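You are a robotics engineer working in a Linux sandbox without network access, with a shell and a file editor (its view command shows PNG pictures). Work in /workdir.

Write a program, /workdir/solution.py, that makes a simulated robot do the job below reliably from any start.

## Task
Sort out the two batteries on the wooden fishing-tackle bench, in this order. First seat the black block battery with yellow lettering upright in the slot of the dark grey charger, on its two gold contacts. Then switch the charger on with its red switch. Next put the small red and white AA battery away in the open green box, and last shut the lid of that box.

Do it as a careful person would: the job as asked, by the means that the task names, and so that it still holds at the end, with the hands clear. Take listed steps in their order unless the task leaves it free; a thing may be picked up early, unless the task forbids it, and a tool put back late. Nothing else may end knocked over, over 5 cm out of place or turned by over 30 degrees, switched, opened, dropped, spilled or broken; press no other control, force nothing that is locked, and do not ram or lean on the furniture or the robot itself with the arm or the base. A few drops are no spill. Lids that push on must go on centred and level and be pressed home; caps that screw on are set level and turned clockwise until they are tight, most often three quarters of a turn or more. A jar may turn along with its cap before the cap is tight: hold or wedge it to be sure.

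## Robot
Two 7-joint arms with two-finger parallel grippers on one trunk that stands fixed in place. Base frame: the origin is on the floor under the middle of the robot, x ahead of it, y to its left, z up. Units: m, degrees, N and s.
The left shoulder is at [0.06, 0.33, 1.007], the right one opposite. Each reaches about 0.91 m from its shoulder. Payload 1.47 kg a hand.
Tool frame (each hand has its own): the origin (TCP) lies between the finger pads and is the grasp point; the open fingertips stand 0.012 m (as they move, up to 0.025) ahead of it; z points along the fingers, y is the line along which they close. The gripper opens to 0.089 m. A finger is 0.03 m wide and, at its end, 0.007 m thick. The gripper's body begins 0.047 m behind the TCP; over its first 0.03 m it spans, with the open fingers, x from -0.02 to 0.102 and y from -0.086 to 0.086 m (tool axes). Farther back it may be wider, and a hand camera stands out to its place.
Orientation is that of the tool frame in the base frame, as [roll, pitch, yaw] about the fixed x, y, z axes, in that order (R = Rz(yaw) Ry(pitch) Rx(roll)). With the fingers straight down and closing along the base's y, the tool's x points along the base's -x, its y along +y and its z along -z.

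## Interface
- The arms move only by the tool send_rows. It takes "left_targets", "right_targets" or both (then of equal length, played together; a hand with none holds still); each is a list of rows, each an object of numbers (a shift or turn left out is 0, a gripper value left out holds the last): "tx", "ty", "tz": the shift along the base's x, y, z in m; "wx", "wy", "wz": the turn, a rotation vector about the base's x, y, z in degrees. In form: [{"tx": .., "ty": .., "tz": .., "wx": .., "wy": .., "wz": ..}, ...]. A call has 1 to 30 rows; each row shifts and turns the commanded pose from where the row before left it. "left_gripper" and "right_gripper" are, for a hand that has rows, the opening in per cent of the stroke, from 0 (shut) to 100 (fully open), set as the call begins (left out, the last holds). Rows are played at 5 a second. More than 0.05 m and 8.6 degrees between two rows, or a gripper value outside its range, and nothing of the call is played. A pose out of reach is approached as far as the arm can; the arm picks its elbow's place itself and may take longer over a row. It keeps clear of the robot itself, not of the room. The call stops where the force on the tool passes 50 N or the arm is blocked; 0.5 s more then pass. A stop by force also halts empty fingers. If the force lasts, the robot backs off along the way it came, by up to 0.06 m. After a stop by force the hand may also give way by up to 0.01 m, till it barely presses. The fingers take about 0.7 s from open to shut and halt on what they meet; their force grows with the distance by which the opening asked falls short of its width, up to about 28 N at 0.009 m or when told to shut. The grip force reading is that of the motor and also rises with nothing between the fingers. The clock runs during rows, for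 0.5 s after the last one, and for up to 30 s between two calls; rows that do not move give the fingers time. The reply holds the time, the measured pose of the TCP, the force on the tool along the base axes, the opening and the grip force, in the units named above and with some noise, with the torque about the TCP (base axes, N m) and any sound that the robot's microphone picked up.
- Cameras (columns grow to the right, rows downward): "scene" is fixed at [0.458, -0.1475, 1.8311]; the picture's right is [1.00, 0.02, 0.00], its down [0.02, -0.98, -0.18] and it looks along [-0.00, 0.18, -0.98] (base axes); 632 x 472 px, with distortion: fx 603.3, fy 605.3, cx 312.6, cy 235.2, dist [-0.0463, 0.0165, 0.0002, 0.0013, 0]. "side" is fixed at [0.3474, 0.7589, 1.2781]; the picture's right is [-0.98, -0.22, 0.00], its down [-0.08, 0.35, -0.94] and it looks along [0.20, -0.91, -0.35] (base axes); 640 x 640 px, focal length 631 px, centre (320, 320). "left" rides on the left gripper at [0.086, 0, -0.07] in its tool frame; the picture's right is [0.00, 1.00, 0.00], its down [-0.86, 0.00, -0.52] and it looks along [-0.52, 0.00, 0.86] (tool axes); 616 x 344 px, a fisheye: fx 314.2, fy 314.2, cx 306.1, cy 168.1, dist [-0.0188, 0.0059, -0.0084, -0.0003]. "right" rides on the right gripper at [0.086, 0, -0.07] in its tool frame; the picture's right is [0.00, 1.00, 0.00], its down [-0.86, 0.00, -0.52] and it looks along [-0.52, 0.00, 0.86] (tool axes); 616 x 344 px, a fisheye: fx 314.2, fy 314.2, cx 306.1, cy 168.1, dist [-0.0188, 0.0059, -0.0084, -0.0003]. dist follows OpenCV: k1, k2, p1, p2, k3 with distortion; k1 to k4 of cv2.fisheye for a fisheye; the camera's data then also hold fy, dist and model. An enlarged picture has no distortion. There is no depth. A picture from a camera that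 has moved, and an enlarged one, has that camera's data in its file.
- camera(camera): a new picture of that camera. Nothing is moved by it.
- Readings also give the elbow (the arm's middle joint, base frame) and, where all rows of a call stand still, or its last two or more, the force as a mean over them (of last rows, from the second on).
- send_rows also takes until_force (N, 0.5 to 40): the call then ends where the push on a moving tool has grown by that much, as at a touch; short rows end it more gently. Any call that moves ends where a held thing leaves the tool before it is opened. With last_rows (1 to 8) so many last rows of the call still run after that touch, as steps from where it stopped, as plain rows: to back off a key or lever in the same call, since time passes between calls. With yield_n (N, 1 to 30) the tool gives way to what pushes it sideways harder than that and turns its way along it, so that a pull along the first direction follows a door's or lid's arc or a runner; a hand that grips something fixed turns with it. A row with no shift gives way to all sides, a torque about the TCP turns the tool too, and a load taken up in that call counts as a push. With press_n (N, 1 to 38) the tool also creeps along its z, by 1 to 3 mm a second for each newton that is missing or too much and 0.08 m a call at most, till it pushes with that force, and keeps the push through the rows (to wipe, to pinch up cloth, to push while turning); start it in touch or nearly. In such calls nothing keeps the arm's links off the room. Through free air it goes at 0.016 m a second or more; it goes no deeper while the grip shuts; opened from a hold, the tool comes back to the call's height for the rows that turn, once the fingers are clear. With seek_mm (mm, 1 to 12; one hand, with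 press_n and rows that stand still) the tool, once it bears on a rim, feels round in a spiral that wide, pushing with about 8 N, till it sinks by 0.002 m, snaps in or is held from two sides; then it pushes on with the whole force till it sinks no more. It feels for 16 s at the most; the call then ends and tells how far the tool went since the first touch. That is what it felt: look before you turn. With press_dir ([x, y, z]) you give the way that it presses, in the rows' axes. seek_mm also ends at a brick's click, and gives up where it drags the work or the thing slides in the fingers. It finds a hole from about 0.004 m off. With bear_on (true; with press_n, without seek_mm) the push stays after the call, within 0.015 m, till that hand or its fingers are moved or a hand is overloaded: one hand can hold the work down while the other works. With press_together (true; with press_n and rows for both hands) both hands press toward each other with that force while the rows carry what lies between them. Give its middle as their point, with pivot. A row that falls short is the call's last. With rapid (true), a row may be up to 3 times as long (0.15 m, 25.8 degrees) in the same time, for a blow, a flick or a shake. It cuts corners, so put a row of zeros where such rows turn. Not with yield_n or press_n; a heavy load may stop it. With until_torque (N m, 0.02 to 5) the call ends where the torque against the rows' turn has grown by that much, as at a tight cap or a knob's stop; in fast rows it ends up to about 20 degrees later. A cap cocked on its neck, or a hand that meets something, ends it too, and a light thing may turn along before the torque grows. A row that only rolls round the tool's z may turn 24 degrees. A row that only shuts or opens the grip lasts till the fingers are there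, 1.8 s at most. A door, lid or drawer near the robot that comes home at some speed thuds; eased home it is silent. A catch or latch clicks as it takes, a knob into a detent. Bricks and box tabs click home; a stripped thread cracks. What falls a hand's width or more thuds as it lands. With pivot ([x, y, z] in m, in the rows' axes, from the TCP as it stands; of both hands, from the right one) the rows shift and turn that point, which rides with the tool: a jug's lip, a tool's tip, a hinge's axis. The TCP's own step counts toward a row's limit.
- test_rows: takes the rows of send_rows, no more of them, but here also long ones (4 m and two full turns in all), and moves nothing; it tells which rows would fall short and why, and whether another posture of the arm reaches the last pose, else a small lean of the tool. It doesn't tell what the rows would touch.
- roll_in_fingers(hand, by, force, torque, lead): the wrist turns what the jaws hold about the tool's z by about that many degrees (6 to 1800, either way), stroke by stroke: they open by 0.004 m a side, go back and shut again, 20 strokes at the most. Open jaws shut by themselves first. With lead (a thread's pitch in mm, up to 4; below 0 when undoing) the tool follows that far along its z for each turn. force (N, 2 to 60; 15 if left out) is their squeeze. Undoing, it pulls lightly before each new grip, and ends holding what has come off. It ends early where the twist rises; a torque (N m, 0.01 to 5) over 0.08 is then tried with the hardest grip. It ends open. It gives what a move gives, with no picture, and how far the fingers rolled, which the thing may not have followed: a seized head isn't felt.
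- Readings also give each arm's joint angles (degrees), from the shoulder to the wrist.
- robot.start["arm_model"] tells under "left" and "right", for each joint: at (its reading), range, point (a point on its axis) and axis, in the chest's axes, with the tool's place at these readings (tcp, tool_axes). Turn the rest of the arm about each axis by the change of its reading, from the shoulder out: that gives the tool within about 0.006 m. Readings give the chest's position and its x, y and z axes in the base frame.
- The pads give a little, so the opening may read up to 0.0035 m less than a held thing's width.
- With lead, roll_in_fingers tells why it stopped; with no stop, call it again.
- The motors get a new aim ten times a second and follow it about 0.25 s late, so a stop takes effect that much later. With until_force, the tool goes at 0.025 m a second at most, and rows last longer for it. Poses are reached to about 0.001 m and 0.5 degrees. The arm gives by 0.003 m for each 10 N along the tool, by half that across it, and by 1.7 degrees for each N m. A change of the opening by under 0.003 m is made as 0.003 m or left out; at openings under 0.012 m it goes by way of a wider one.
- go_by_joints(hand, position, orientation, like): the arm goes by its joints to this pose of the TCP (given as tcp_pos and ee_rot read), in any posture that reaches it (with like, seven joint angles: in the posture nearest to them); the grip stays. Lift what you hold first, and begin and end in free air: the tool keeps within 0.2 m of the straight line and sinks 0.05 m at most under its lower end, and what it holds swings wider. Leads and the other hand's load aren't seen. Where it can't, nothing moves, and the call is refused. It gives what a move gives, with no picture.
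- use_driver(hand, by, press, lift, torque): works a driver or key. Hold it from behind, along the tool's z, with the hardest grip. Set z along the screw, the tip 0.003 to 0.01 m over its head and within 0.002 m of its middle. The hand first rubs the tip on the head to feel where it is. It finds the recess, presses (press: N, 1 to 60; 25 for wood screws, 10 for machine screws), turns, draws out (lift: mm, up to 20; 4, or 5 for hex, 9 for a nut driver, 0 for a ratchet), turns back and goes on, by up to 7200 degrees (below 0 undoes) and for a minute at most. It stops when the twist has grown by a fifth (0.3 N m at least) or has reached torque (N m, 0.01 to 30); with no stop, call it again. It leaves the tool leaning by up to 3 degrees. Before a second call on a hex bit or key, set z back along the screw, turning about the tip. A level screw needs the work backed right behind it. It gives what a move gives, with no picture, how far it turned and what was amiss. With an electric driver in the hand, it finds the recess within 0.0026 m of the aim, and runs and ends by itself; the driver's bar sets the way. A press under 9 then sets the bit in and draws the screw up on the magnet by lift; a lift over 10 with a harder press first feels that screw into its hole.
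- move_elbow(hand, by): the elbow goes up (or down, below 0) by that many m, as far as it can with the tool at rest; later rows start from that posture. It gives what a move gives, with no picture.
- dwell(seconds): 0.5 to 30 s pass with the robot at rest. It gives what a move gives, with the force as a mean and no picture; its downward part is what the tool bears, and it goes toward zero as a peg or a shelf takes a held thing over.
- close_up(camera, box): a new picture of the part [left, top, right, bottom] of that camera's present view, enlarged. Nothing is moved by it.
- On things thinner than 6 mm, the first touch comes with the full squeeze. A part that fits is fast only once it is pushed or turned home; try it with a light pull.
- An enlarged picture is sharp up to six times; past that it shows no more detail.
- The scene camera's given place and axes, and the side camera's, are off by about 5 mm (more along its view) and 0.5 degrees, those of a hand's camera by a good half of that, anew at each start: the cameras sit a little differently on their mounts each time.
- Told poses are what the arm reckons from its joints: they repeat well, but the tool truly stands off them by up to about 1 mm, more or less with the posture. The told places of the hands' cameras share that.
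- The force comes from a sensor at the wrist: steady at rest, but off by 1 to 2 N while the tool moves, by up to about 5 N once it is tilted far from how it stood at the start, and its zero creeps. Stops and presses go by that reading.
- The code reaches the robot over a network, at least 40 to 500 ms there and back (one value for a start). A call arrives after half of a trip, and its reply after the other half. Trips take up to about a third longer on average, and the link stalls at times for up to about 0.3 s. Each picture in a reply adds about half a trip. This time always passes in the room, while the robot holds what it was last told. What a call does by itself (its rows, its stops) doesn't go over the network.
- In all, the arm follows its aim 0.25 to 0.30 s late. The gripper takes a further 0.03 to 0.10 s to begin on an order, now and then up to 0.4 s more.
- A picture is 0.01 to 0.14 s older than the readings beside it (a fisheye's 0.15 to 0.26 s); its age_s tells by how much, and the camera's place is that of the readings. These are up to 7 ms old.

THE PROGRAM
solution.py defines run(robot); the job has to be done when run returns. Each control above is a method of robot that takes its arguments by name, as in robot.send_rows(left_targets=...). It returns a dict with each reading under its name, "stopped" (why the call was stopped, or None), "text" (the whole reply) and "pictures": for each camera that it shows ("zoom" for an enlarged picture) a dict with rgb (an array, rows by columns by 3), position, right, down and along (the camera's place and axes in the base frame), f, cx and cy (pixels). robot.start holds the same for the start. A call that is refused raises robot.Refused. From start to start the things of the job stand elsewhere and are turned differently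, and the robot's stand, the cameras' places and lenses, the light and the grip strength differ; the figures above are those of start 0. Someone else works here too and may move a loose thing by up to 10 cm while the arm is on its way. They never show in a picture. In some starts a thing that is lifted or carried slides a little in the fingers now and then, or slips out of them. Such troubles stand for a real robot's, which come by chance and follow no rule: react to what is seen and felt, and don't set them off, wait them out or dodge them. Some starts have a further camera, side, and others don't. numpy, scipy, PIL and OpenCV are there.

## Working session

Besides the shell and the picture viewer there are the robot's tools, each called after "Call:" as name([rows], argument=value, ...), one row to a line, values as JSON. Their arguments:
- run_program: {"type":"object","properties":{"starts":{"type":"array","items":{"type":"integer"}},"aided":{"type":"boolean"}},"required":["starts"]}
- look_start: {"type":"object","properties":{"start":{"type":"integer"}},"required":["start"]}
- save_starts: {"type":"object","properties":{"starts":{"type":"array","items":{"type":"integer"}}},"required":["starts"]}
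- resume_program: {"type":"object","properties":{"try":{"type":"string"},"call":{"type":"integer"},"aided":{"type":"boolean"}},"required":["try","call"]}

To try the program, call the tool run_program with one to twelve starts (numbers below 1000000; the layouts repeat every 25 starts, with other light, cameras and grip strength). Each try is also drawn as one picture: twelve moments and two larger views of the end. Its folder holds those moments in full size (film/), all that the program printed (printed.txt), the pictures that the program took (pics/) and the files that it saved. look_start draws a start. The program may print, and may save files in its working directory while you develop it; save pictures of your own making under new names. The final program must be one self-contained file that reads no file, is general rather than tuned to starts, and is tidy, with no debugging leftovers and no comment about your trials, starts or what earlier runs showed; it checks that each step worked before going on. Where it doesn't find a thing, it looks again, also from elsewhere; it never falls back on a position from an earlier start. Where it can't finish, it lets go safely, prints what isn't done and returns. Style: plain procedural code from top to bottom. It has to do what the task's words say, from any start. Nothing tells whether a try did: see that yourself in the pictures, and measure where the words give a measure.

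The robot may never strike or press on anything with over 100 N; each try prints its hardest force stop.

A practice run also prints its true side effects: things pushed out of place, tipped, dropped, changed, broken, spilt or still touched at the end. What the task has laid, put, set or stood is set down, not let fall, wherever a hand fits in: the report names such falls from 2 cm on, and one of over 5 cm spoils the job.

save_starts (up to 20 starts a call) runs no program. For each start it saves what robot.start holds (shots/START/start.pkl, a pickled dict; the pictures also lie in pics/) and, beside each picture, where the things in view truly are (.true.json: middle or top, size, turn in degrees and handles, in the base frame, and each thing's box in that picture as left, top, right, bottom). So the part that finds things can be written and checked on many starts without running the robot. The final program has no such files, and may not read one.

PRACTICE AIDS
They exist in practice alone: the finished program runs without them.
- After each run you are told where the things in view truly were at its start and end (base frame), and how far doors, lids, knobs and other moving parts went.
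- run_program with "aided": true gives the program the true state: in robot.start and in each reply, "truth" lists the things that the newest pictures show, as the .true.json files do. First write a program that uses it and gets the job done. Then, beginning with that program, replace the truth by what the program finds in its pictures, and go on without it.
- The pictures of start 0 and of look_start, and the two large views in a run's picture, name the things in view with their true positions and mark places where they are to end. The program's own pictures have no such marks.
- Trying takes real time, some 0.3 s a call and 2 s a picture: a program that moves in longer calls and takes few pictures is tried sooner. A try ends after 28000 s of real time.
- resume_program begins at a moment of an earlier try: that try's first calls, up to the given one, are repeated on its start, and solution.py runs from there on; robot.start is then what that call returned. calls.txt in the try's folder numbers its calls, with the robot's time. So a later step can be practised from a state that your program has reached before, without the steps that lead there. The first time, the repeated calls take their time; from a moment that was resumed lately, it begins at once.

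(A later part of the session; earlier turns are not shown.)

```bash
cd /workdir && cat mk.sh && wc -l src/*.py && cat src/4_act.py
```

```text
cd /workdir; cat src/[1-4]_*.py > final.py; if [ "$1" = final ]; then cp final.py solution.py; else cat final.py src/9_dev.py > solution.py; fi
  123 src/1_shapes.py
  252 src/2_see.py
  352 src/3_plan.py
  611 src/4_act.py
   89 src/9_dev.py
 1427 total


# ---------------------------------------------------------------- moving

PUSHES = (6, 12, 20, 29, 38)
ATTEMPTS = 10


def call(job, control, **arguments):
    try:
        reply = getattr(job["robot"], control)(**arguments)
    except job["robot"].Refused as refusal:
        raise RuntimeError(f"{control} was refused: {refusal}")
    if "left_tcp_pos" in reply:
        job["reading"] = reply
    return reply


def pose_in(reading, hand):
    turn = Rotation.from_euler("xyz", reading[hand + "_ee_rot"], degrees=True).as_rotvec(degrees=True)
    return frame(reading[hand + "_tcp_pos"], turn)


def tool_pose(job, hand):
    return pose_in(job["reading"], hand)


def width_of(job, hand):
    return job["reading"][hand + "_width"]


def still(count):
    return [{"tz": 0.0}] * count


def rows_through(poses):
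    steps = np.hstack([np.diff(poses[:, :3, 3], axis=0), turn_between(poses[:-1], poses[1:])])
    return [dict(zip(("tx", "ty", "tz", "wx", "wy", "wz"), step.tolist())) for step in steps]


def move(job, hand, poses, step=0.03, touch=None):
    """Play rows through these poses. With touch (N), the move may end early; gives why it stopped, or None."""
    start = tool_pose(job, hand)
    rows = rows_through(np.array([start, *interpolate(job, hand, [start, *poses], step)])) + still(2)
    guard = {"until_force": touch} if touch else {}
    for first in range(0, len(rows), 30):
        stopped = call(job, "send_rows", **{hand + "_targets": rows[first:first + 30]}, **guard)["stopped"]
        if stopped:
            return stopped
    return None


def is_at(job, hand, pose, distance, angle):
    now = tool_pose(job, hand)
    return gap(now, pose) < distance and np.linalg.norm(turn_between(now, pose)) < angle


def reach(job, hand, poses, step=0.03, touch=None):
    """A move that has to arrive; a small miss is made up for."""
    stopped = move(job, hand, poses, step, touch)
    if not stopped and not is_at(job, hand, poses[-1], 0.002, 1) and is_at(job, hand, poses[-1], 0.03, 10):
        stopped = move(job, hand, poses[-1:], step, touch)
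    if stopped:
        raise RuntimeError(f"the {hand} hand was held up: {stopped}")
    if not is_at(job, hand, poses[-1], 0.005, 3):
        raise RuntimeError(f"the {hand} hand fell short of its aim")


def set_opening(job, hand, width):
    percent = float(np.clip(100 * width / FULLY_OPEN, 0, 100))
    call(job, "send_rows", **{hand + "_targets": still(5), hand + "_gripper": percent})


def load_of(job, hand):
    """The parts of what the hand holds, in the tool's frame."""
    held = job["held"]
    return placed(shape(held["name"]), held["in_tool"]) if held and held["hand"] == hand else []


def travel(job, hand, goal):
    load = load_of(job, hand)
    way = route(job, hand, tool_pose(job, hand), goal, width_of(job, hand), obstacles(job), load)
    if way is None:
        raise RuntimeError(f"there is no clear way for the {hand} hand")
    reach(job, hand, way, 0.02 if load else 0.035)


def roomiest(job, hand, poses, boxes=None):
    """The first of these tool poses with ample room, or else the one with the most."""
    room = clearance(job, hand, poses, width_of(job, hand), boxes or obstacles(job), load_of(job, hand))
    if room.max() < 0.003:
        raise RuntimeError(f"there is no room for the {hand} hand")
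    return poses[np.minimum(room, 0.02).argmax()]


def rest_pose(hand):
    return from_coordinates([0.27, 0.36 if hand == "left" else -0.36, 1.13, 0, 0, 0])


def park(job, hand):
    """Take the hand back beside the bench and give the arm its elbow-up posture again."""
    rest = rest_pose(hand)
    if not is_at(job, hand, rest, 0.01, 5):
        travel(job, hand, rest)
    joints = solve_arm(job, hand, rest[None])[0][0]
    if np.abs(joints - job["reading"][hand + "_joint angles"]).max() > 20:
        call(job, "go_by_joints", hand=hand, position=rest[:3, 3].tolist(), orientation=[180, 0, 0],
             like=joints.tolist())
    if width_of(job, hand) < 0.085:
        set_opening(job, hand, FULLY_OPEN)


def press(job, hand, aim, forces, enough):
    """Set the shut fingers down at about this pose and press harder and harder till it is enough.

    enough is asked with the height above the pose and with how far the fingers have sunk since they touched.
    """
    def height():
        return tool_pose(job, hand)[2, 3] - aim[2, 3]

    reach(job, hand, [shifted(aim, (0, 0, 0.03))], 0.01, touch=3)
    touched = move(job, hand, [shifted(aim, (0, 0, -0.012))], 0.002, touch=2)
    first, done = height(), False
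    for force in forces if touched and first < 0.012 else ():
        move(job, hand, [shifted(tool_pose(job, hand), (0, 0, -0.004 - 0.0006 * force))], 0.001, touch=force)
        done = enough(height(), first - height())
        if done:
            break
    reach(job, hand, [shifted(aim, (0, 0, 0.05))], 0.01)
    return done


# ---------------------------------------------------------------- looking

STILL_THERE, FOUND, CERTAIN = 0.4, 0.5, 0.65
LOOK_RADIUS = {"block": 0.075, "cell": 0.055, "charger": 0.11}


def set_right(job, camera, picture, reading):
    """A picture with its camera's place corrected, and with the hand that it shows."""
    if camera == "scene":
        return dict(picture, camera=camera, position=picture["position"] + job["scene_offset"])
    tool = pose_in(reading, camera)
    parts = [dict(p, colour="slot") for p in hand_shape(reading[camera + "_width"])] + load_of(job, camera)
    position = picture["position"] - tool[:3, :3] @ job["lens_errors"][camera]
    return dict(picture, camera=camera, position=position, hand=placed(parts, tool))


def view(job, camera):
    picture = call(job, "camera", camera=camera)["pictures"][camera]
    return set_right(job, camera, picture, job["reading"])


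def close_view(job, camera, name, pose):
    """An enlarged picture of a thing that is taken to be at this pose."""
    lens, middle = job["robot"].start["pictures"][camera], (pose @ shape(name)[0]["pose"])[:3, 3]
    if camera in HANDS:
        now = tool_pose(job, camera) @ job["mounts"][camera]
        lens = dict(lens, position=now[:3, 3], right=now[:3, 0], down=now[:3, 1], along=now[:3, 2])
    u, v = project(lens, middle)
    half = max(20, lens["f"] * np.arctan(LOOK_RADIUS[name] / np.linalg.norm(middle - lens["position"])))
    rows, columns = lens["rgb"].shape[:2]
    box = np.clip([u - half, v - half, u + half, v + half], 0, [columns, rows] * 2).round().astype(int)
    if min(box[2:] - box[:2]) < 30:
        return view(job, camera)
    picture = call(job, "close_up", camera=camera, box=box.tolist())["pictures"]["zoom"]
    return set_right(job, camera, picture, job["reading"])


def note(job, name, pose):
    """Keep a thing's pose; what is stowed in it goes along."""
    job["things"][name] = pose
    for battery, (holder, within) in job["stowed"].items():
        if holder == name:
            job["things"][battery] = pose @ within


def stow(job, name, holder, pose):
    job["things"][name] = pose
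    job["stowed"][name] = (holder, np.linalg.inv(job["things"][holder]) @ pose)


def over_box(job, pose):
    return "box" in job["things"] and np.abs((np.linalg.inv(job["things"]["box"]) @ pose)[:2, 3]).max() < 0.054


def seek_holder(job, picture, name, lid):
    """The best pose of the charger or the box in a picture, its match, and the lid's angle that was assumed."""
    inside = [battery for battery, (holder, _) in job["stowed"].items() if holder == name]
    parts = [p for p in shape(name, lid) if not (inside and p["colour"] == "contact")]
    return search(picture, name, parts, obstacles(job, [name, "lantern"] + inside)) + (lid,)


def find_holder(job, picture, name):
    """Search a picture for the charger or the box and note where it is. Tells whether it was there."""
    lids = (LID_OPEN, 0) if name == "box" else (job["lid"],)
    pose, score, lid = max((seek_holder(job, picture, name, lid) for lid in lids), key=lambda fit: fit[1])
    if score > FOUND:
        job["lid"] = lid
        note(job, name, pose)
    return score > FOUND


def find_battery(job, picture, name):
    """Search a picture for a battery, and make sure of each likely spot in an enlarged one."""
    others, ruled_out = obstacles(job, [name, "lantern"]), []
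    for _ in range(3):
        pose, score = search(picture, name, shape(name), others + ruled_out)
        if score < STILL_THERE:
            break
        ruled_out += [dict(p, half=p["half"] + 0.01) for p in placed(shape(name), pose)]
        if name == "cell" and over_box(job, pose):
            ray = picture["position"] - pose[:3, 3]
            pose = shifted(pose, BOX_FLOOR * ray / ray[2])
        zoom = close_view(job, picture["camera"], name, pose)
        pose, score = refine(zoom, shape(name), pose, others, 0.005)
        if name == "block":
            fallen = refine(zoom, shape(name), pose @ ON_SIDE, others, 0.005)
            standing, lying = (match(zoom, shape(name), rest, others, 0.0015) for rest in (pose, fallen[0]))
            if lying > standing + 0.06:
                pose, score = fallen
        wrapper = points_in(pose, (0, 0, CELL_SIZE[2] / 2), 0.75 * CELL_SIZE)
        if score > CERTAIN and (name == "block" or share_of(zoom, "scarlet", wrapper) > 0.16):
            job["things"][name] = pose
            if name == "cell" and over_box(job, pose):
                stow(job, name, "box", pose)
            return True
    return name == "block" and find_in_slot(job, picture["camera"])


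def find_in_slot(job, camera):
    """Note the block as being in the charger if the slot's gold contacts are covered."""
    if "charger" not in job["things"]:
        return False
    zoom = close_view(job, camera, "charger", job["things"]["charger"])
    casing = [p for p in shape("charger") if p["colour"] != "contact"]
    pose, score = refine(zoom, casing, job["things"]["charger"], obstacles(job, ["charger", "lantern"]), 0.005)
    covered = score > FOUND and share_of(zoom, "contact", points_in(pose, (0, 0, SLOT_FLOOR), (0.024, 0.054, 0))) < 0.1
    if covered:
        stow(job, "block", "charger", slot_poses(job)[0])
    return covered


def lookouts(job):
    """Hands and poses from which their cameras see the bench, beginning with the inside of the box."""
    stands = [("left", 0.5, 0.15, 40), ("right", 0.46, -0.12, 40), ("left", 0.66, 0.1, 30),
              ("right", 0.6, -0.12, 25), ("left", 0.55, 0.33, 30)]
    if "box" in job["things"]:
        stands.insert(0, ("right", *(job["things"]["box"][:2, 3] - (0.04, 0)), 30))
    poses = [(hand, from_coordinates([x, y, 1.1, 0, -lean, 0])) for hand, x, y, lean in stands]
    return [(hand, pose) for hand, pose in poses if clearance(job, hand, pose, FULLY_OPEN, obstacles(job)) > 0.02]


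def survey(job, *needed):
    """Find everything anew from the scene camera, and what is needed but hidden with the hands' cameras."""
    def unseen(picture, names):
        return [name for name in names if not (find_battery if name in BATTERIES else find_holder)(job, picture, name)]

    loose = [name for name in BATTERIES if name in needed or name not in job["stowed"]]
    for name in loose:
        job["things"].pop(name, None)
        job["stowed"].pop(name, None)
    picture = view(job, "scene")
    job["bare"] = bare_wood(picture)
    missing = [name for name in unseen(picture, ["charger", "box"] + loose) if name in needed or name not in BATTERIES]
    for hand, pose in lookouts(job) if missing else ():
        if missing:
            travel(job, hand, pose)
            missing = unseen(view(job, hand), missing)
            park(job, hand)
    for name in needed:
        if name in missing:
            raise RuntimeError(f"the {name} is nowhere to be seen")
    if "block" in needed and job["things"]["block"][2, 2] < 0.5:
        find_underside(job)


def keep_track(job):
    """With an arm over the bench: note it if the charger or the box plainly shows somewhere else nearby."""
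    picture = view(job, "scene")
    for name in sorted({"charger", "box"} & set(job["things"])):
        before = job["things"][name]
        if refine(picture, shape(name, job["lid"]), before, obstacles(job, [name, "lantern"]), 0.008)[1] < STILL_THERE:
            pose, score, _ = seek_holder(job, picture, name, job["lid"])
            if score > CERTAIN and gap(pose, before) < 0.15:
                note(job, name, pose)


def look_at(job, hand, name, lids=None):
    """Correct a thing's pose from close by and give the picture. Fails if it is no longer about where it was."""
    pose = job["things"][name]
    picture = view(job, hand) if name == "box" else close_view(job, hand, name, pose)
    others = obstacles(job, [name, "lantern"])
    fit, score, lid = max((refine(picture, shape(name, lid), pose, others, reach) + (lid,)
                           for lid in lids or [job["lid"]] for reach in (0.005, 0.012)), key=lambda fit: fit[1])
    if score < STILL_THERE or gap(fit, pose) > 0.02:
        raise RuntimeError(f"the {name} is not where it was")
    job["lid"] = lid
    note(job, name, fit)
    return picture


def contacts_on_top(picture, pose):
    """Whether the block's two gold pads show on what this pose takes to be its top."""
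    left, between, right = (share_of(picture, "contact", points_in(pose, (x, 0, BLOCK_SIZE[2]), (0.008, 0.014, 0)))
                            for x in (-0.02, 0, 0.02))
    return min(left, right) > between + 0.25


def find_underside(job):
    """Settle which way round the block lies on its side."""
    hand, tool, guess = plan_side_view(job)
    travel(job, hand, tool)
    job["things"]["block"] = guess
    if contacts_on_top(look_at(job, hand, "block"), job["things"]["block"]):
        job["things"]["block"] = job["things"]["block"] @ UPSIDE_DOWN
    park(job, hand)


def first_look(job):
    """Set the hand cameras right by their fingers and the scene camera by them, and find the lantern."""
    start = job["robot"].start
    near, views = [], [dict(picture) for picture in start["pictures"].values()]
    for hand in HANDS:
        reach(job, hand, [frame(rest_pose(hand)[:3, 3] + (0.13, 0, 0.02), (0, -50, 0)) @ DOWN])
        views.append(view(job, hand))
        reach(job, hand, [rest_pose(hand)])
        pair = [dict(start["pictures"][hand]), views[-1]]
        job["lens_errors"][hand] = lens_error(pair, pose_in(start, hand), start[hand + "_width"])
        near.append(set_right(job, hand, start["pictures"][hand], start))
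    lantern = find_lantern(views)
    if lantern is not None:
        job["things"]["lantern"] = lantern
    survey(job)
    offsets = []
    for name, picture in itertools.product(sorted(set(job["things"]) - {"lantern"}), near):
        pose = job["things"][name]
        fit, score = refine(picture, shape(name, job["lid"]), pose, obstacles(job, [name, "lantern"]), 0.01)
        if score > CERTAIN and gap(fit, pose) < 0.03:
            offsets.append(fit[:3, 3] - pose[:3, 3])
    if len(offsets) >= 3:
        job["scene_offset"] = np.median(offsets, 0)


# ---------------------------------------------------------------- taking and leaving

def check_grip(job):
    held = job["held"]
    if abs(width_of(job, held["hand"]) - held["across"] + 0.0015) > 0.004:
        raise RuntimeError(f"the {held['name']} is not in the fingers as it should be")


def take(job, name, plan):
    """Go to a thing, looking again at each stage, grip it and lift it clear."""
    hand, things = plan["hand"], job["things"]
    landmark = job["stowed"][name][0] if name in job["stowed"] else name
    set_opening(job, hand, plan["take"])
    travel(job, hand, backed_off(things[name] @ plan["pose"], 0.08, plan["slant"]))
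    for height in (0.04 if name == "block" else 0.022, 0):
        look_at(job, hand, landmark)
        aim = things[name] @ plan["pose"]
        level = backed_off(aim, tool_pose(job, hand)[2, 3] - aim[2, 3], plan["slant"])
        reach(job, hand, [level, backed_off(aim, height, plan["slant"])], 0.005, touch=3)
    if landmark == "block":
        look_at(job, hand, name)
        if gap(things[name] @ plan["pose"], aim) > 0.006:
            raise RuntimeError("the block is not between the fingers")
    set_opening(job, hand, 0)
    job["held"] = dict(plan, name=name, in_tool=np.linalg.inv(plan["pose"]))
    job["stowed"].pop(name, None)
    del things[name]
    check_grip(job)
    clear = shifted(tool_pose(job, hand), (0, 0, 0.008))
    reach(job, hand, [clear, backed_off(clear, 0.027, plan["slant"])], 0.008)
    keep_track(job)
    check_grip(job)


def holding_at(job, pose, above=0.0):
    """The tool pose that holds the load so far above this pose."""
    return shifted(pose @ np.linalg.inv(job["held"]["in_tool"]), (0, 0, above))


def lower(job, pose):
    """Bring what is held down onto this pose by touch. Gives how far above the pose it came to rest."""
    hand = job["held"]["hand"]
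    check_grip(job)
    stopped = move(job, hand, [holding_at(job, pose, 0.008)], 0.004, touch=3)
    stopped = stopped or move(job, hand, [holding_at(job, pose, -0.012)], 0.0015, touch=3)
    check_grip(job)
    if not stopped:
        raise RuntimeError(f"the {job['held']['name']} met nothing to rest on")
    return tool_pose(job, hand)[2, 3] - holding_at(job, pose)[2, 3]


def let_go(job):
    held = job["held"]
    hand = held["hand"]
    job["things"][held["name"]] = tool_pose(job, hand) @ held["in_tool"]
    set_opening(job, hand, held["leave"])
    job["held"] = None
    reach(job, hand, [shifted(tool_pose(job, hand), (0, 0, 0.07))], 0.012)


def set_aside(job, spot):
    """Stand what is held on a free spot of the bench."""
    hand = job["held"]["hand"]
    travel(job, hand, holding_at(job, spot, 0.035))
    if lower(job, spot) > 0.02:
        raise RuntimeError(f"something is in the way of the {job['held']['name']}")
    let_go(job)
    park(job, hand)


def fetch(job, name, holder, goals, without):
    """Get a battery into a hand that can bring it to its holder, by way of a free spot if need be.

    Gives the hand and the battery's goal in the holder's frame.
    """
    for _ in range(3):
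        plan = plan_delivery(job, name, goals(job), obstacles(job, without))
        if plan is None:
            raise RuntimeError(f"there is no way to grip the {name}")
        within = np.linalg.inv(job["things"][holder]) @ plan["goal"]
        take(job, name, plan)
        if plan["final"]:
            return plan["hand"], within
        set_aside(job, plan["goal"])
        survey(job, name, holder)
    raise RuntimeError(f"the {name} can't be brought within reach")


def free_the_hand(job):
    """Set down what is still held after a setback, where it stands or else on a free spot."""
    held = job["held"]
    hand = held["hand"]
    call(job, "send_rows", **{hand + "_targets": still(6)})
    load = tool_pose(job, hand) @ held["in_tool"]
    if width_of(job, hand) < 0.006:
        job["held"] = None
    elif load[2, 3] < BENCH + 0.005:
        let_go(job)
    else:
        held["across"] = width_of(job, hand)
        reach(job, hand, [shifted(tool_pose(job, hand), (0, 0, 0.025))], 0.01)
        yaw = np.degrees(np.arctan2(load[1, 0], load[0, 0]))
        places = free_places(job, held["name"], load[:3, 3])
        if not places:
            raise RuntimeError("there is no free spot on the bench")
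        tool = roomiest(job, hand, holding_at(job, frame(places, (0, 0, yaw)), 0.035))
        set_aside(job, shifted(tool @ held["in_tool"], (0, 0, -0.035)))


def withdraw(job):
    """End with both hands empty and beside the bench."""
    if job["held"]:
        keep_track(job)
        free_the_hand(job)
    for hand in HANDS:
        if tool_pose(job, hand)[2, 3] < BENCH + 0.2:
            ways = np.array([backed_off(tool_pose(job, hand), 0.04, slant) for slant in (0, 1)])
            room = clearance(job, hand, ways, width_of(job, hand), obstacles(job, BATTERIES))
            move(job, hand, [ways[room.argmax()]], 0.01)
            keep_track(job)
        park(job, hand)


def give_up(job):
    """Leave the bench as well as can be: a load that finds no better place is set down where it hangs."""
    for _ in range(3):
        try:
            withdraw(job)
            return
        except RuntimeError:
            if job["held"]:
                hand = job["held"]["hand"]
                move(job, hand, [shifted(tool_pose(job, hand), (0, 0, -0.2))], 0.004, touch=3)
                set_opening(job, hand, job["held"]["leave"])
                job["held"] = None


# ---------------------------------------------------------------- the four steps

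def seat_block(job):
    survey(job, "block", "charger")
    hand, within = fetch(job, "block", "charger", slot_poses, ["block", "charger"])
    things = job["things"]
    above = holding_at(job, things["charger"] @ within, 0.02)
    back = -above[:3, 0] * (1, 1, 0) / np.linalg.norm(above[:2, 0])
    slot_in_view = [distance * back + (0, aside, up)
                    for up in (0, 0.04, 0.1) for distance in (0.135, 0.11) for aside in (0, 0.04, -0.04, 0.08)]
    travel(job, hand, roomiest(job, hand, shifted(above, slot_in_view)))
    look_at(job, hand, "charger")
    travel(job, hand, holding_at(job, things["charger"] @ within, 0.04))
    for nudge in [(0, 0), *itertools.product((-0.003, 0.003), repeat=2)]:
        goal = things["charger"] @ frame((*nudge, 0)) @ within
        reach(job, hand, [holding_at(job, goal, 0.04)], 0.01)
        if lower(job, goal) < SLOT_RIM - SLOT_FLOOR - 0.0025:
            break
        reach(job, hand, [holding_at(job, goal, 0.04)], 0.01)
    else:
        raise RuntimeError("the block keeps landing on the slot's rim")
    let_go(job)
    stow(job, "block", "charger", things["charger"] @ within)
    if contacts_on_top(close_view(job, hand, "block", things["block"]), things["block"]):
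        raise RuntimeError("the block is upside down")
    set_opening(job, hand, 0)
    top = point_of(things["charger"], (0, 0, SLOT_FLOOR + BLOCK_SIZE[2]))
    if not press(job, hand, tip_at(tool_pose(job, hand), top), (6, 12), lambda height, _: abs(height) < 0.004):
        raise RuntimeError("the block does not sit on the slot's floor")


def display_lit(job, hand):
    """Look at the charger from above its front and tell whether its display shows figures."""
    views = frame([(-0.09, y, z) for z in (0.13, 0.16, 0.2) for y in (0, 0.04)], (0, -30, 0)) @ DOWN
    travel(job, hand, roomiest(job, hand, job["things"]["charger"] @ views))
    picture = look_at(job, hand, "charger")
    points = points_in(job["things"]["charger"], (-0.062, 0.02, 0.0305), (0.018, 0.046, 0))
    light = sample(colour_map(picture, "light"), picture, points)
    return np.mean(light < np.percentile(light, 80) - 0.45) > 0.1


def switch_on(job):
    survey(job, "charger")
    hand, tool = plan_rocker(job)
    if not display_lit(job, hand):
        set_opening(job, hand, 0)
        aim = job["things"]["charger"] @ tool
        travel(job, hand, shifted(aim, (0, 0, 0.05)))
        press(job, hand, aim, PUSHES, lambda height, sunk: sunk > 0.002 or height < -0.004)
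        travel(job, hand, shifted(aim, (-0.03, 0, 0.09)))
        set_opening(job, hand, FULLY_OPEN)
        if not display_lit(job, hand):
            raise RuntimeError("the display stays blank")


def stow_cell(job):
    survey(job, "cell", "box")
    if "cell" in job["stowed"]:
        return
    hand, within = fetch(job, "cell", "box", box_poses, ["cell"])
    things = job["things"]
    travel(job, hand, holding_at(job, things["box"] @ within, 0.068))
    look_at(job, hand, "box")
    goal = things["box"] @ within
    reach(job, hand, [holding_at(job, goal, 0.06)], 0.01)
    if lower(job, goal) > 0.02:
        raise RuntimeError("the cell did not reach the bottom of the box")
    let_go(job)
    look_at(job, hand, "box")
    look_at(job, hand, "cell")
    if not over_box(job, things["cell"]):
        raise RuntimeError("the cell is not in the box")
    stow(job, "cell", "box", things["cell"])


def shut_lid(job):
    survey(job, "box")
    hand, arc = plan_lid(job)
    things = job["things"]
    if job["lid"]:
        set_opening(job, hand, CAGE)
        travel(job, hand, shifted(things["box"] @ arc[0], (0, 0, 0.045)))
        look_at(job, hand, "box")
        reach(job, hand, [shifted(things["box"] @ arc[0], (0, 0, up)) for up in (0.035, 0)], 0.005, touch=3)
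        move(job, hand, things["box"] @ arc[1:], 0.006, touch=12)
        end = tool_pose(job, hand)
        reach(job, hand, [shifted(end, things["box"][:3, :3] @ (0, -0.012, up)) for up in (0.004, 0.04)], 0.004)
        reach(job, hand, [shifted(things["box"] @ arc[-1], (0, 0, 0.11))], 0.015)
    else:
        travel(job, hand, shifted(things["box"] @ arc[-1], (0, 0, 0.11)))
    look_at(job, hand, "box", (LID_OPEN, 0))
    if job["lid"]:
        raise RuntimeError("the lid is still open")
    set_opening(job, hand, 0)
    spots = [things["box"] @ tip_at(arc[-1], (x, y, HINGE[2])) for y in (-0.04, -0.01, 0.015) for x in (-0.038, 0.038)]
    knob = solids("box", things["box"], 0)[-1:]
    aim = roomiest(job, hand, np.array(spots), obstacles(job, ["box", "cell"]) + knob)
    travel(job, hand, shifted(aim, (0, 0, 0.06)))
    if not press(job, hand, aim, PUSHES, lambda height, _: abs(height) < 0.005):
        raise RuntimeError("the lid does not go home")


STEPS = (("look the bench over", first_look), ("seat the block battery in the charger", seat_block),
         ("switch the charger on", switch_on), ("put the AA battery in the box", stow_cell),
         ("shut the lid of the box", shut_lid), ("take the hands clear", withdraw))


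def run(robot):
    job = {"robot": robot, "reading": robot.start, "things": {}, "stowed": {}, "held": None, "lid": LID_OPEN,
           "scene_offset": np.zeros(3), "lens_errors": {}, "arms": {}, "mounts": {}}
    for hand in HANDS:
        lens = robot.start["pictures"][hand]
        camera = frame(lens["position"])
        camera[:3, :3] = np.array([lens["right"], lens["down"], lens["along"]]).T
        job["mounts"][hand] = np.linalg.inv(tool_pose(job, hand)) @ camera
        job["lens_errors"][hand] = np.zeros(3)
        job["arms"][hand] = read_arm(robot.start, hand)
    for number, (task, step) in enumerate(STEPS):
        for _ in range(ATTEMPTS):
            try:
                withdraw(job)
                step(job)
                break
            except RuntimeError as trouble:
                print(f"Setback while trying to {task}: {trouble}")
        else:
            give_up(job)
            print("Not done:", "; ".join(task for task, _ in STEPS[number:-1] or STEPS[-1:]))
            return
    print("All done.")
```

```bash
cd /workdir && ls runs/017_start23024 runs/017_start23024/film; python3 - <<'E'
from PIL import Image
import glob
fs=['023','025','028','033']
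ims=[Image.open(f'runs/017_start23024/pics/{f}_zoom.png').convert('RGB') for f in fs]
print([i.size for i in ims])
W=Image.new('RGB',(1280,1280))
for k,i in enumerate(ims):
    i=i.copy(); i.thumbnail((640,640)); W.paste(i,((k%2)*640,(k//2)*640))
W.save('/tmp/m23024.png')
E
cat runs/017_start23024/pics/033_zoom.json | head -50; cat src/9_dev.py
```

```text
runs/017_start23024:
calls.txt
film
film.png
pics
printed.txt
solution.py

runs/017_start23024/film:
00_0s.png
01_18s.png
02_28s.png
03_45s.png
04_63s.png
05_78s.png
06_94s.png
07_107s.png
08_114s.png
09_128s.png
10_142s.png
11_157s.png
[(616, 616), (616, 616), (616, 616), (616, 616)]
{"position": [0.6944, 0.1501, 0.9846], "right": [0.0069, -1.0, -0.0003], "down": [-0.9615, -0.0067, 0.2749], "along": [-0.2749, -0.0016, -0.9615], "f": 430.9, "cx": 301.1, "cy": 453.5, "age_s": 0.206}

# ---- development hooks
import pickle as _pk, time as _tm
VERBOSE=False
_D={'n':0,'truth':{},'t0':_tm.process_time()}
_KEY={'block':'sounder battery','cell':'aa battery','box':'lure box','charger':'battery charger bay'}
def _log(*a): print('[%d]'%_D['n'],*a)
def _terr(name,p):
    t=_D['truth'].get(_KEY.get(name))
    if not t: return 'at %s'%(p[:3,3].round(3),)
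    xy=(t.get('centre') or t['top'])[:2]; yaw=t['yaw']+(90 if name=='charger' else 0); m=180 if name in('block','cell') else 360
    return 'err %s %.1f'%(((p[:2,3]-xy)*1000).round(1),(np.degrees(np.arctan2(p[1,0],p[0,0]))-yaw+m/2)%m-m/2)
def _why(s): return '' if not s else 'TOUCH' if 'changed by' in s else 'SLIP '+s[8:17] if 'left the tool' in s else s[:150]
_call=call
def call(job,control,**k):
    r=_call(job,control,**k); _D['n']+=1
    if r.get('pictures'):
        old=_D['truth']; _D['truth']={t['name']:t for t in r.get('truth',[])}
        pic=list(r['pictures'].values())[0]
        st={a:job[a] for a in('things','held','lid','stowed','lens_errors','scene_offset')}
        _pk.dump(dict(pic={a:b for a,b in pic.items() if a!='rgb'},cam=k['camera'],truth=r.get('truth'),state=st,tool={h:(tool_pose(job,h),width_of(job,h)) for h in HANDS}),open('p%03d.pkl'%_D['n'],'wb'))
        hd=job['held']
        if hd and _KEY[hd['name']] in _D['truth']:
            t=_D['truth'][_KEY[hd['name']]]; c=point_of(tool_pose(job,hd['hand'])@hd['in_tool'],shape(hd['name'])[0]['pose'][:3,3]); d=(np.array(t['centre'])-c)*1000
            if np.abs(d).max()>2.5 or t['tilt']>2: _log('HELD off',d.round(1),'tilt',t['tilt'])
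    h='left' if 'left_targets' in k else 'right' if 'right_targets' in k else None
    if h and control=='send_rows' and (r['stopped'] or 'heard' in r or 'press_n' in k or VERBOSE):
        _log('  ',h[0],r[h+'_tcp_pos'],'F',r[h+'_contact_force'],'w',r[h+'_width'],k.get('press_n',''),r.get('heard',''),_why(r['stopped']),'t=%.1f'%r['clock'],r[h+'_joint angles'] if VERBOSE else '')
    return r
_refine=refine
def refine(*a,**k):
    r=_refine(*a,**k)
    if not(len(a)>4 and a[4]==0.012 and r[1]<_D['score']): _D['score']=r[1]; _D['fit']=r[0]
    return r
_search=search
def search(pic,name,*a):
    r=_search(pic,name,*a); _D.setdefault('s',[]).append(round(float(r[1]),2)); return r
_fh=find_holder
def find_holder(job,pic,name,*a):
    _D['s']=[]; ok=_fh(job,pic,name,*a)
    if (not ok and not a) or (ok and (a or max(_D['s'])<0.65)) or VERBOSE: _log('find',pic['camera'],name,a,_D['s'],ok and _terr(name,job['things'][name]),'lid',job['lid'])
    return ok
_fb=find_battery
def find_battery(job,pic,name):
    _D['s']=[]; ok=_fb(job,pic,name)
    if not ok or len(_D['s'])>1 or _D['score']<0.8 or name in job['stowed'] or VERBOSE: _log('find',pic['camera'],name,_D['s'],'%.2f'%_D['score'],ok and _terr(name,job['things'][name]),list(job['stowed']))
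    return ok
_kt=keep_track
def keep_track(job):
    b=dict(job['things']); _kt(job)
    for n in ('box','charger'):
        if n in b and b[n] is not job['things'][n]: _log('TRACKED',n,'moved %.3f'%gap(b[n],job['things'][n]),_terr(n,job['things'][n]))
_look=look_at
def look_at(job,hand,name,*a,**k):
    try: return _look(job,hand,name,*a,**k)
    finally: _log('look',hand[0],name,'%.2f'%_D['score'],_terr(name,_D['fit']),'lid %d'%job['lid'] if name=='box' else '')
_take=take
def take(job,name,plan):
    _log('take',name,plan['hand'],'final' if plan['final'] else 'STAGE','room %.3f'%plan['room'],'w',plan['across'],'slant',plan['slant'],to_coordinates(job,plan['hand'],job['things'][name]@plan['pose']).round(2),'->',to_coordinates(job,plan['hand'],plan['goal']@plan['pose']).round(2),_terr(name,job['things'][name]))
    _take(job,name,plan); _log('lifted t=%.1f'%job['reading']['clock'],job['reading'][plan['hand']+'_grip_force'])
_lower=lower
def lower(job,pose,*a,**k):
    h=job['held']['hand']
    if 'truth' in job['robot'].start: close_view(job,h,job['held']['name'],tool_pose(job,h)@job['held']['in_tool'])
    r=_lower(job,pose,*a,**k); _log('lower',round(r,4)); return r
_press=press
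def press(job,hand,aim,forces,enough):
    def e(h,k): _log('press height %.4f sunk %.4f'%(h,k)); return enough(h,k)
    return _press(job,hand,aim,forces,e)
_lens=lens_error
def lens_error(*a):
    r=_lens(*a); _log('lens',(r*1000).round(1),'%.2f'%_D['score']); return r
_first=first_look
def first_look(job):
    _first(job); _log('offset',job['scene_offset'].round(4),'lantern',(job['things']['lantern']-job['things']['charger'])[:2,3].round(3) if 'lantern' in job['things'] else None)
_run=run
def run(robot):
    np.set_printoptions(suppress=True,linewidth=200); _run(robot); print('cpu %.0f'%(_tm.process_time()-_D['t0']))
_run2=run
def run(robot):
    import sys,io
    o=sys.stdout; sys.stdout=open('log.txt','w',buffering=1)
    try: _run2(robot)
    finally:
        sys.stdout.close(); sys.stdout=o; print(''.join(l.replace('Setback while trying to ','')[:110].rstrip()+'\n' for l in open('log.txt') if not l.startswith('[')))
_cot=contacts_on_top
def contacts_on_top(picture,pose):
    r=_cot(picture,pose); _log('contacts',r,[round(float(share_of(picture,"contact",points_in(pose,(x,0,BLOCK_SIZE[2]),(0.008,0.014,0)))),2) for x in(-0.02,0,0.02)]); return r
```

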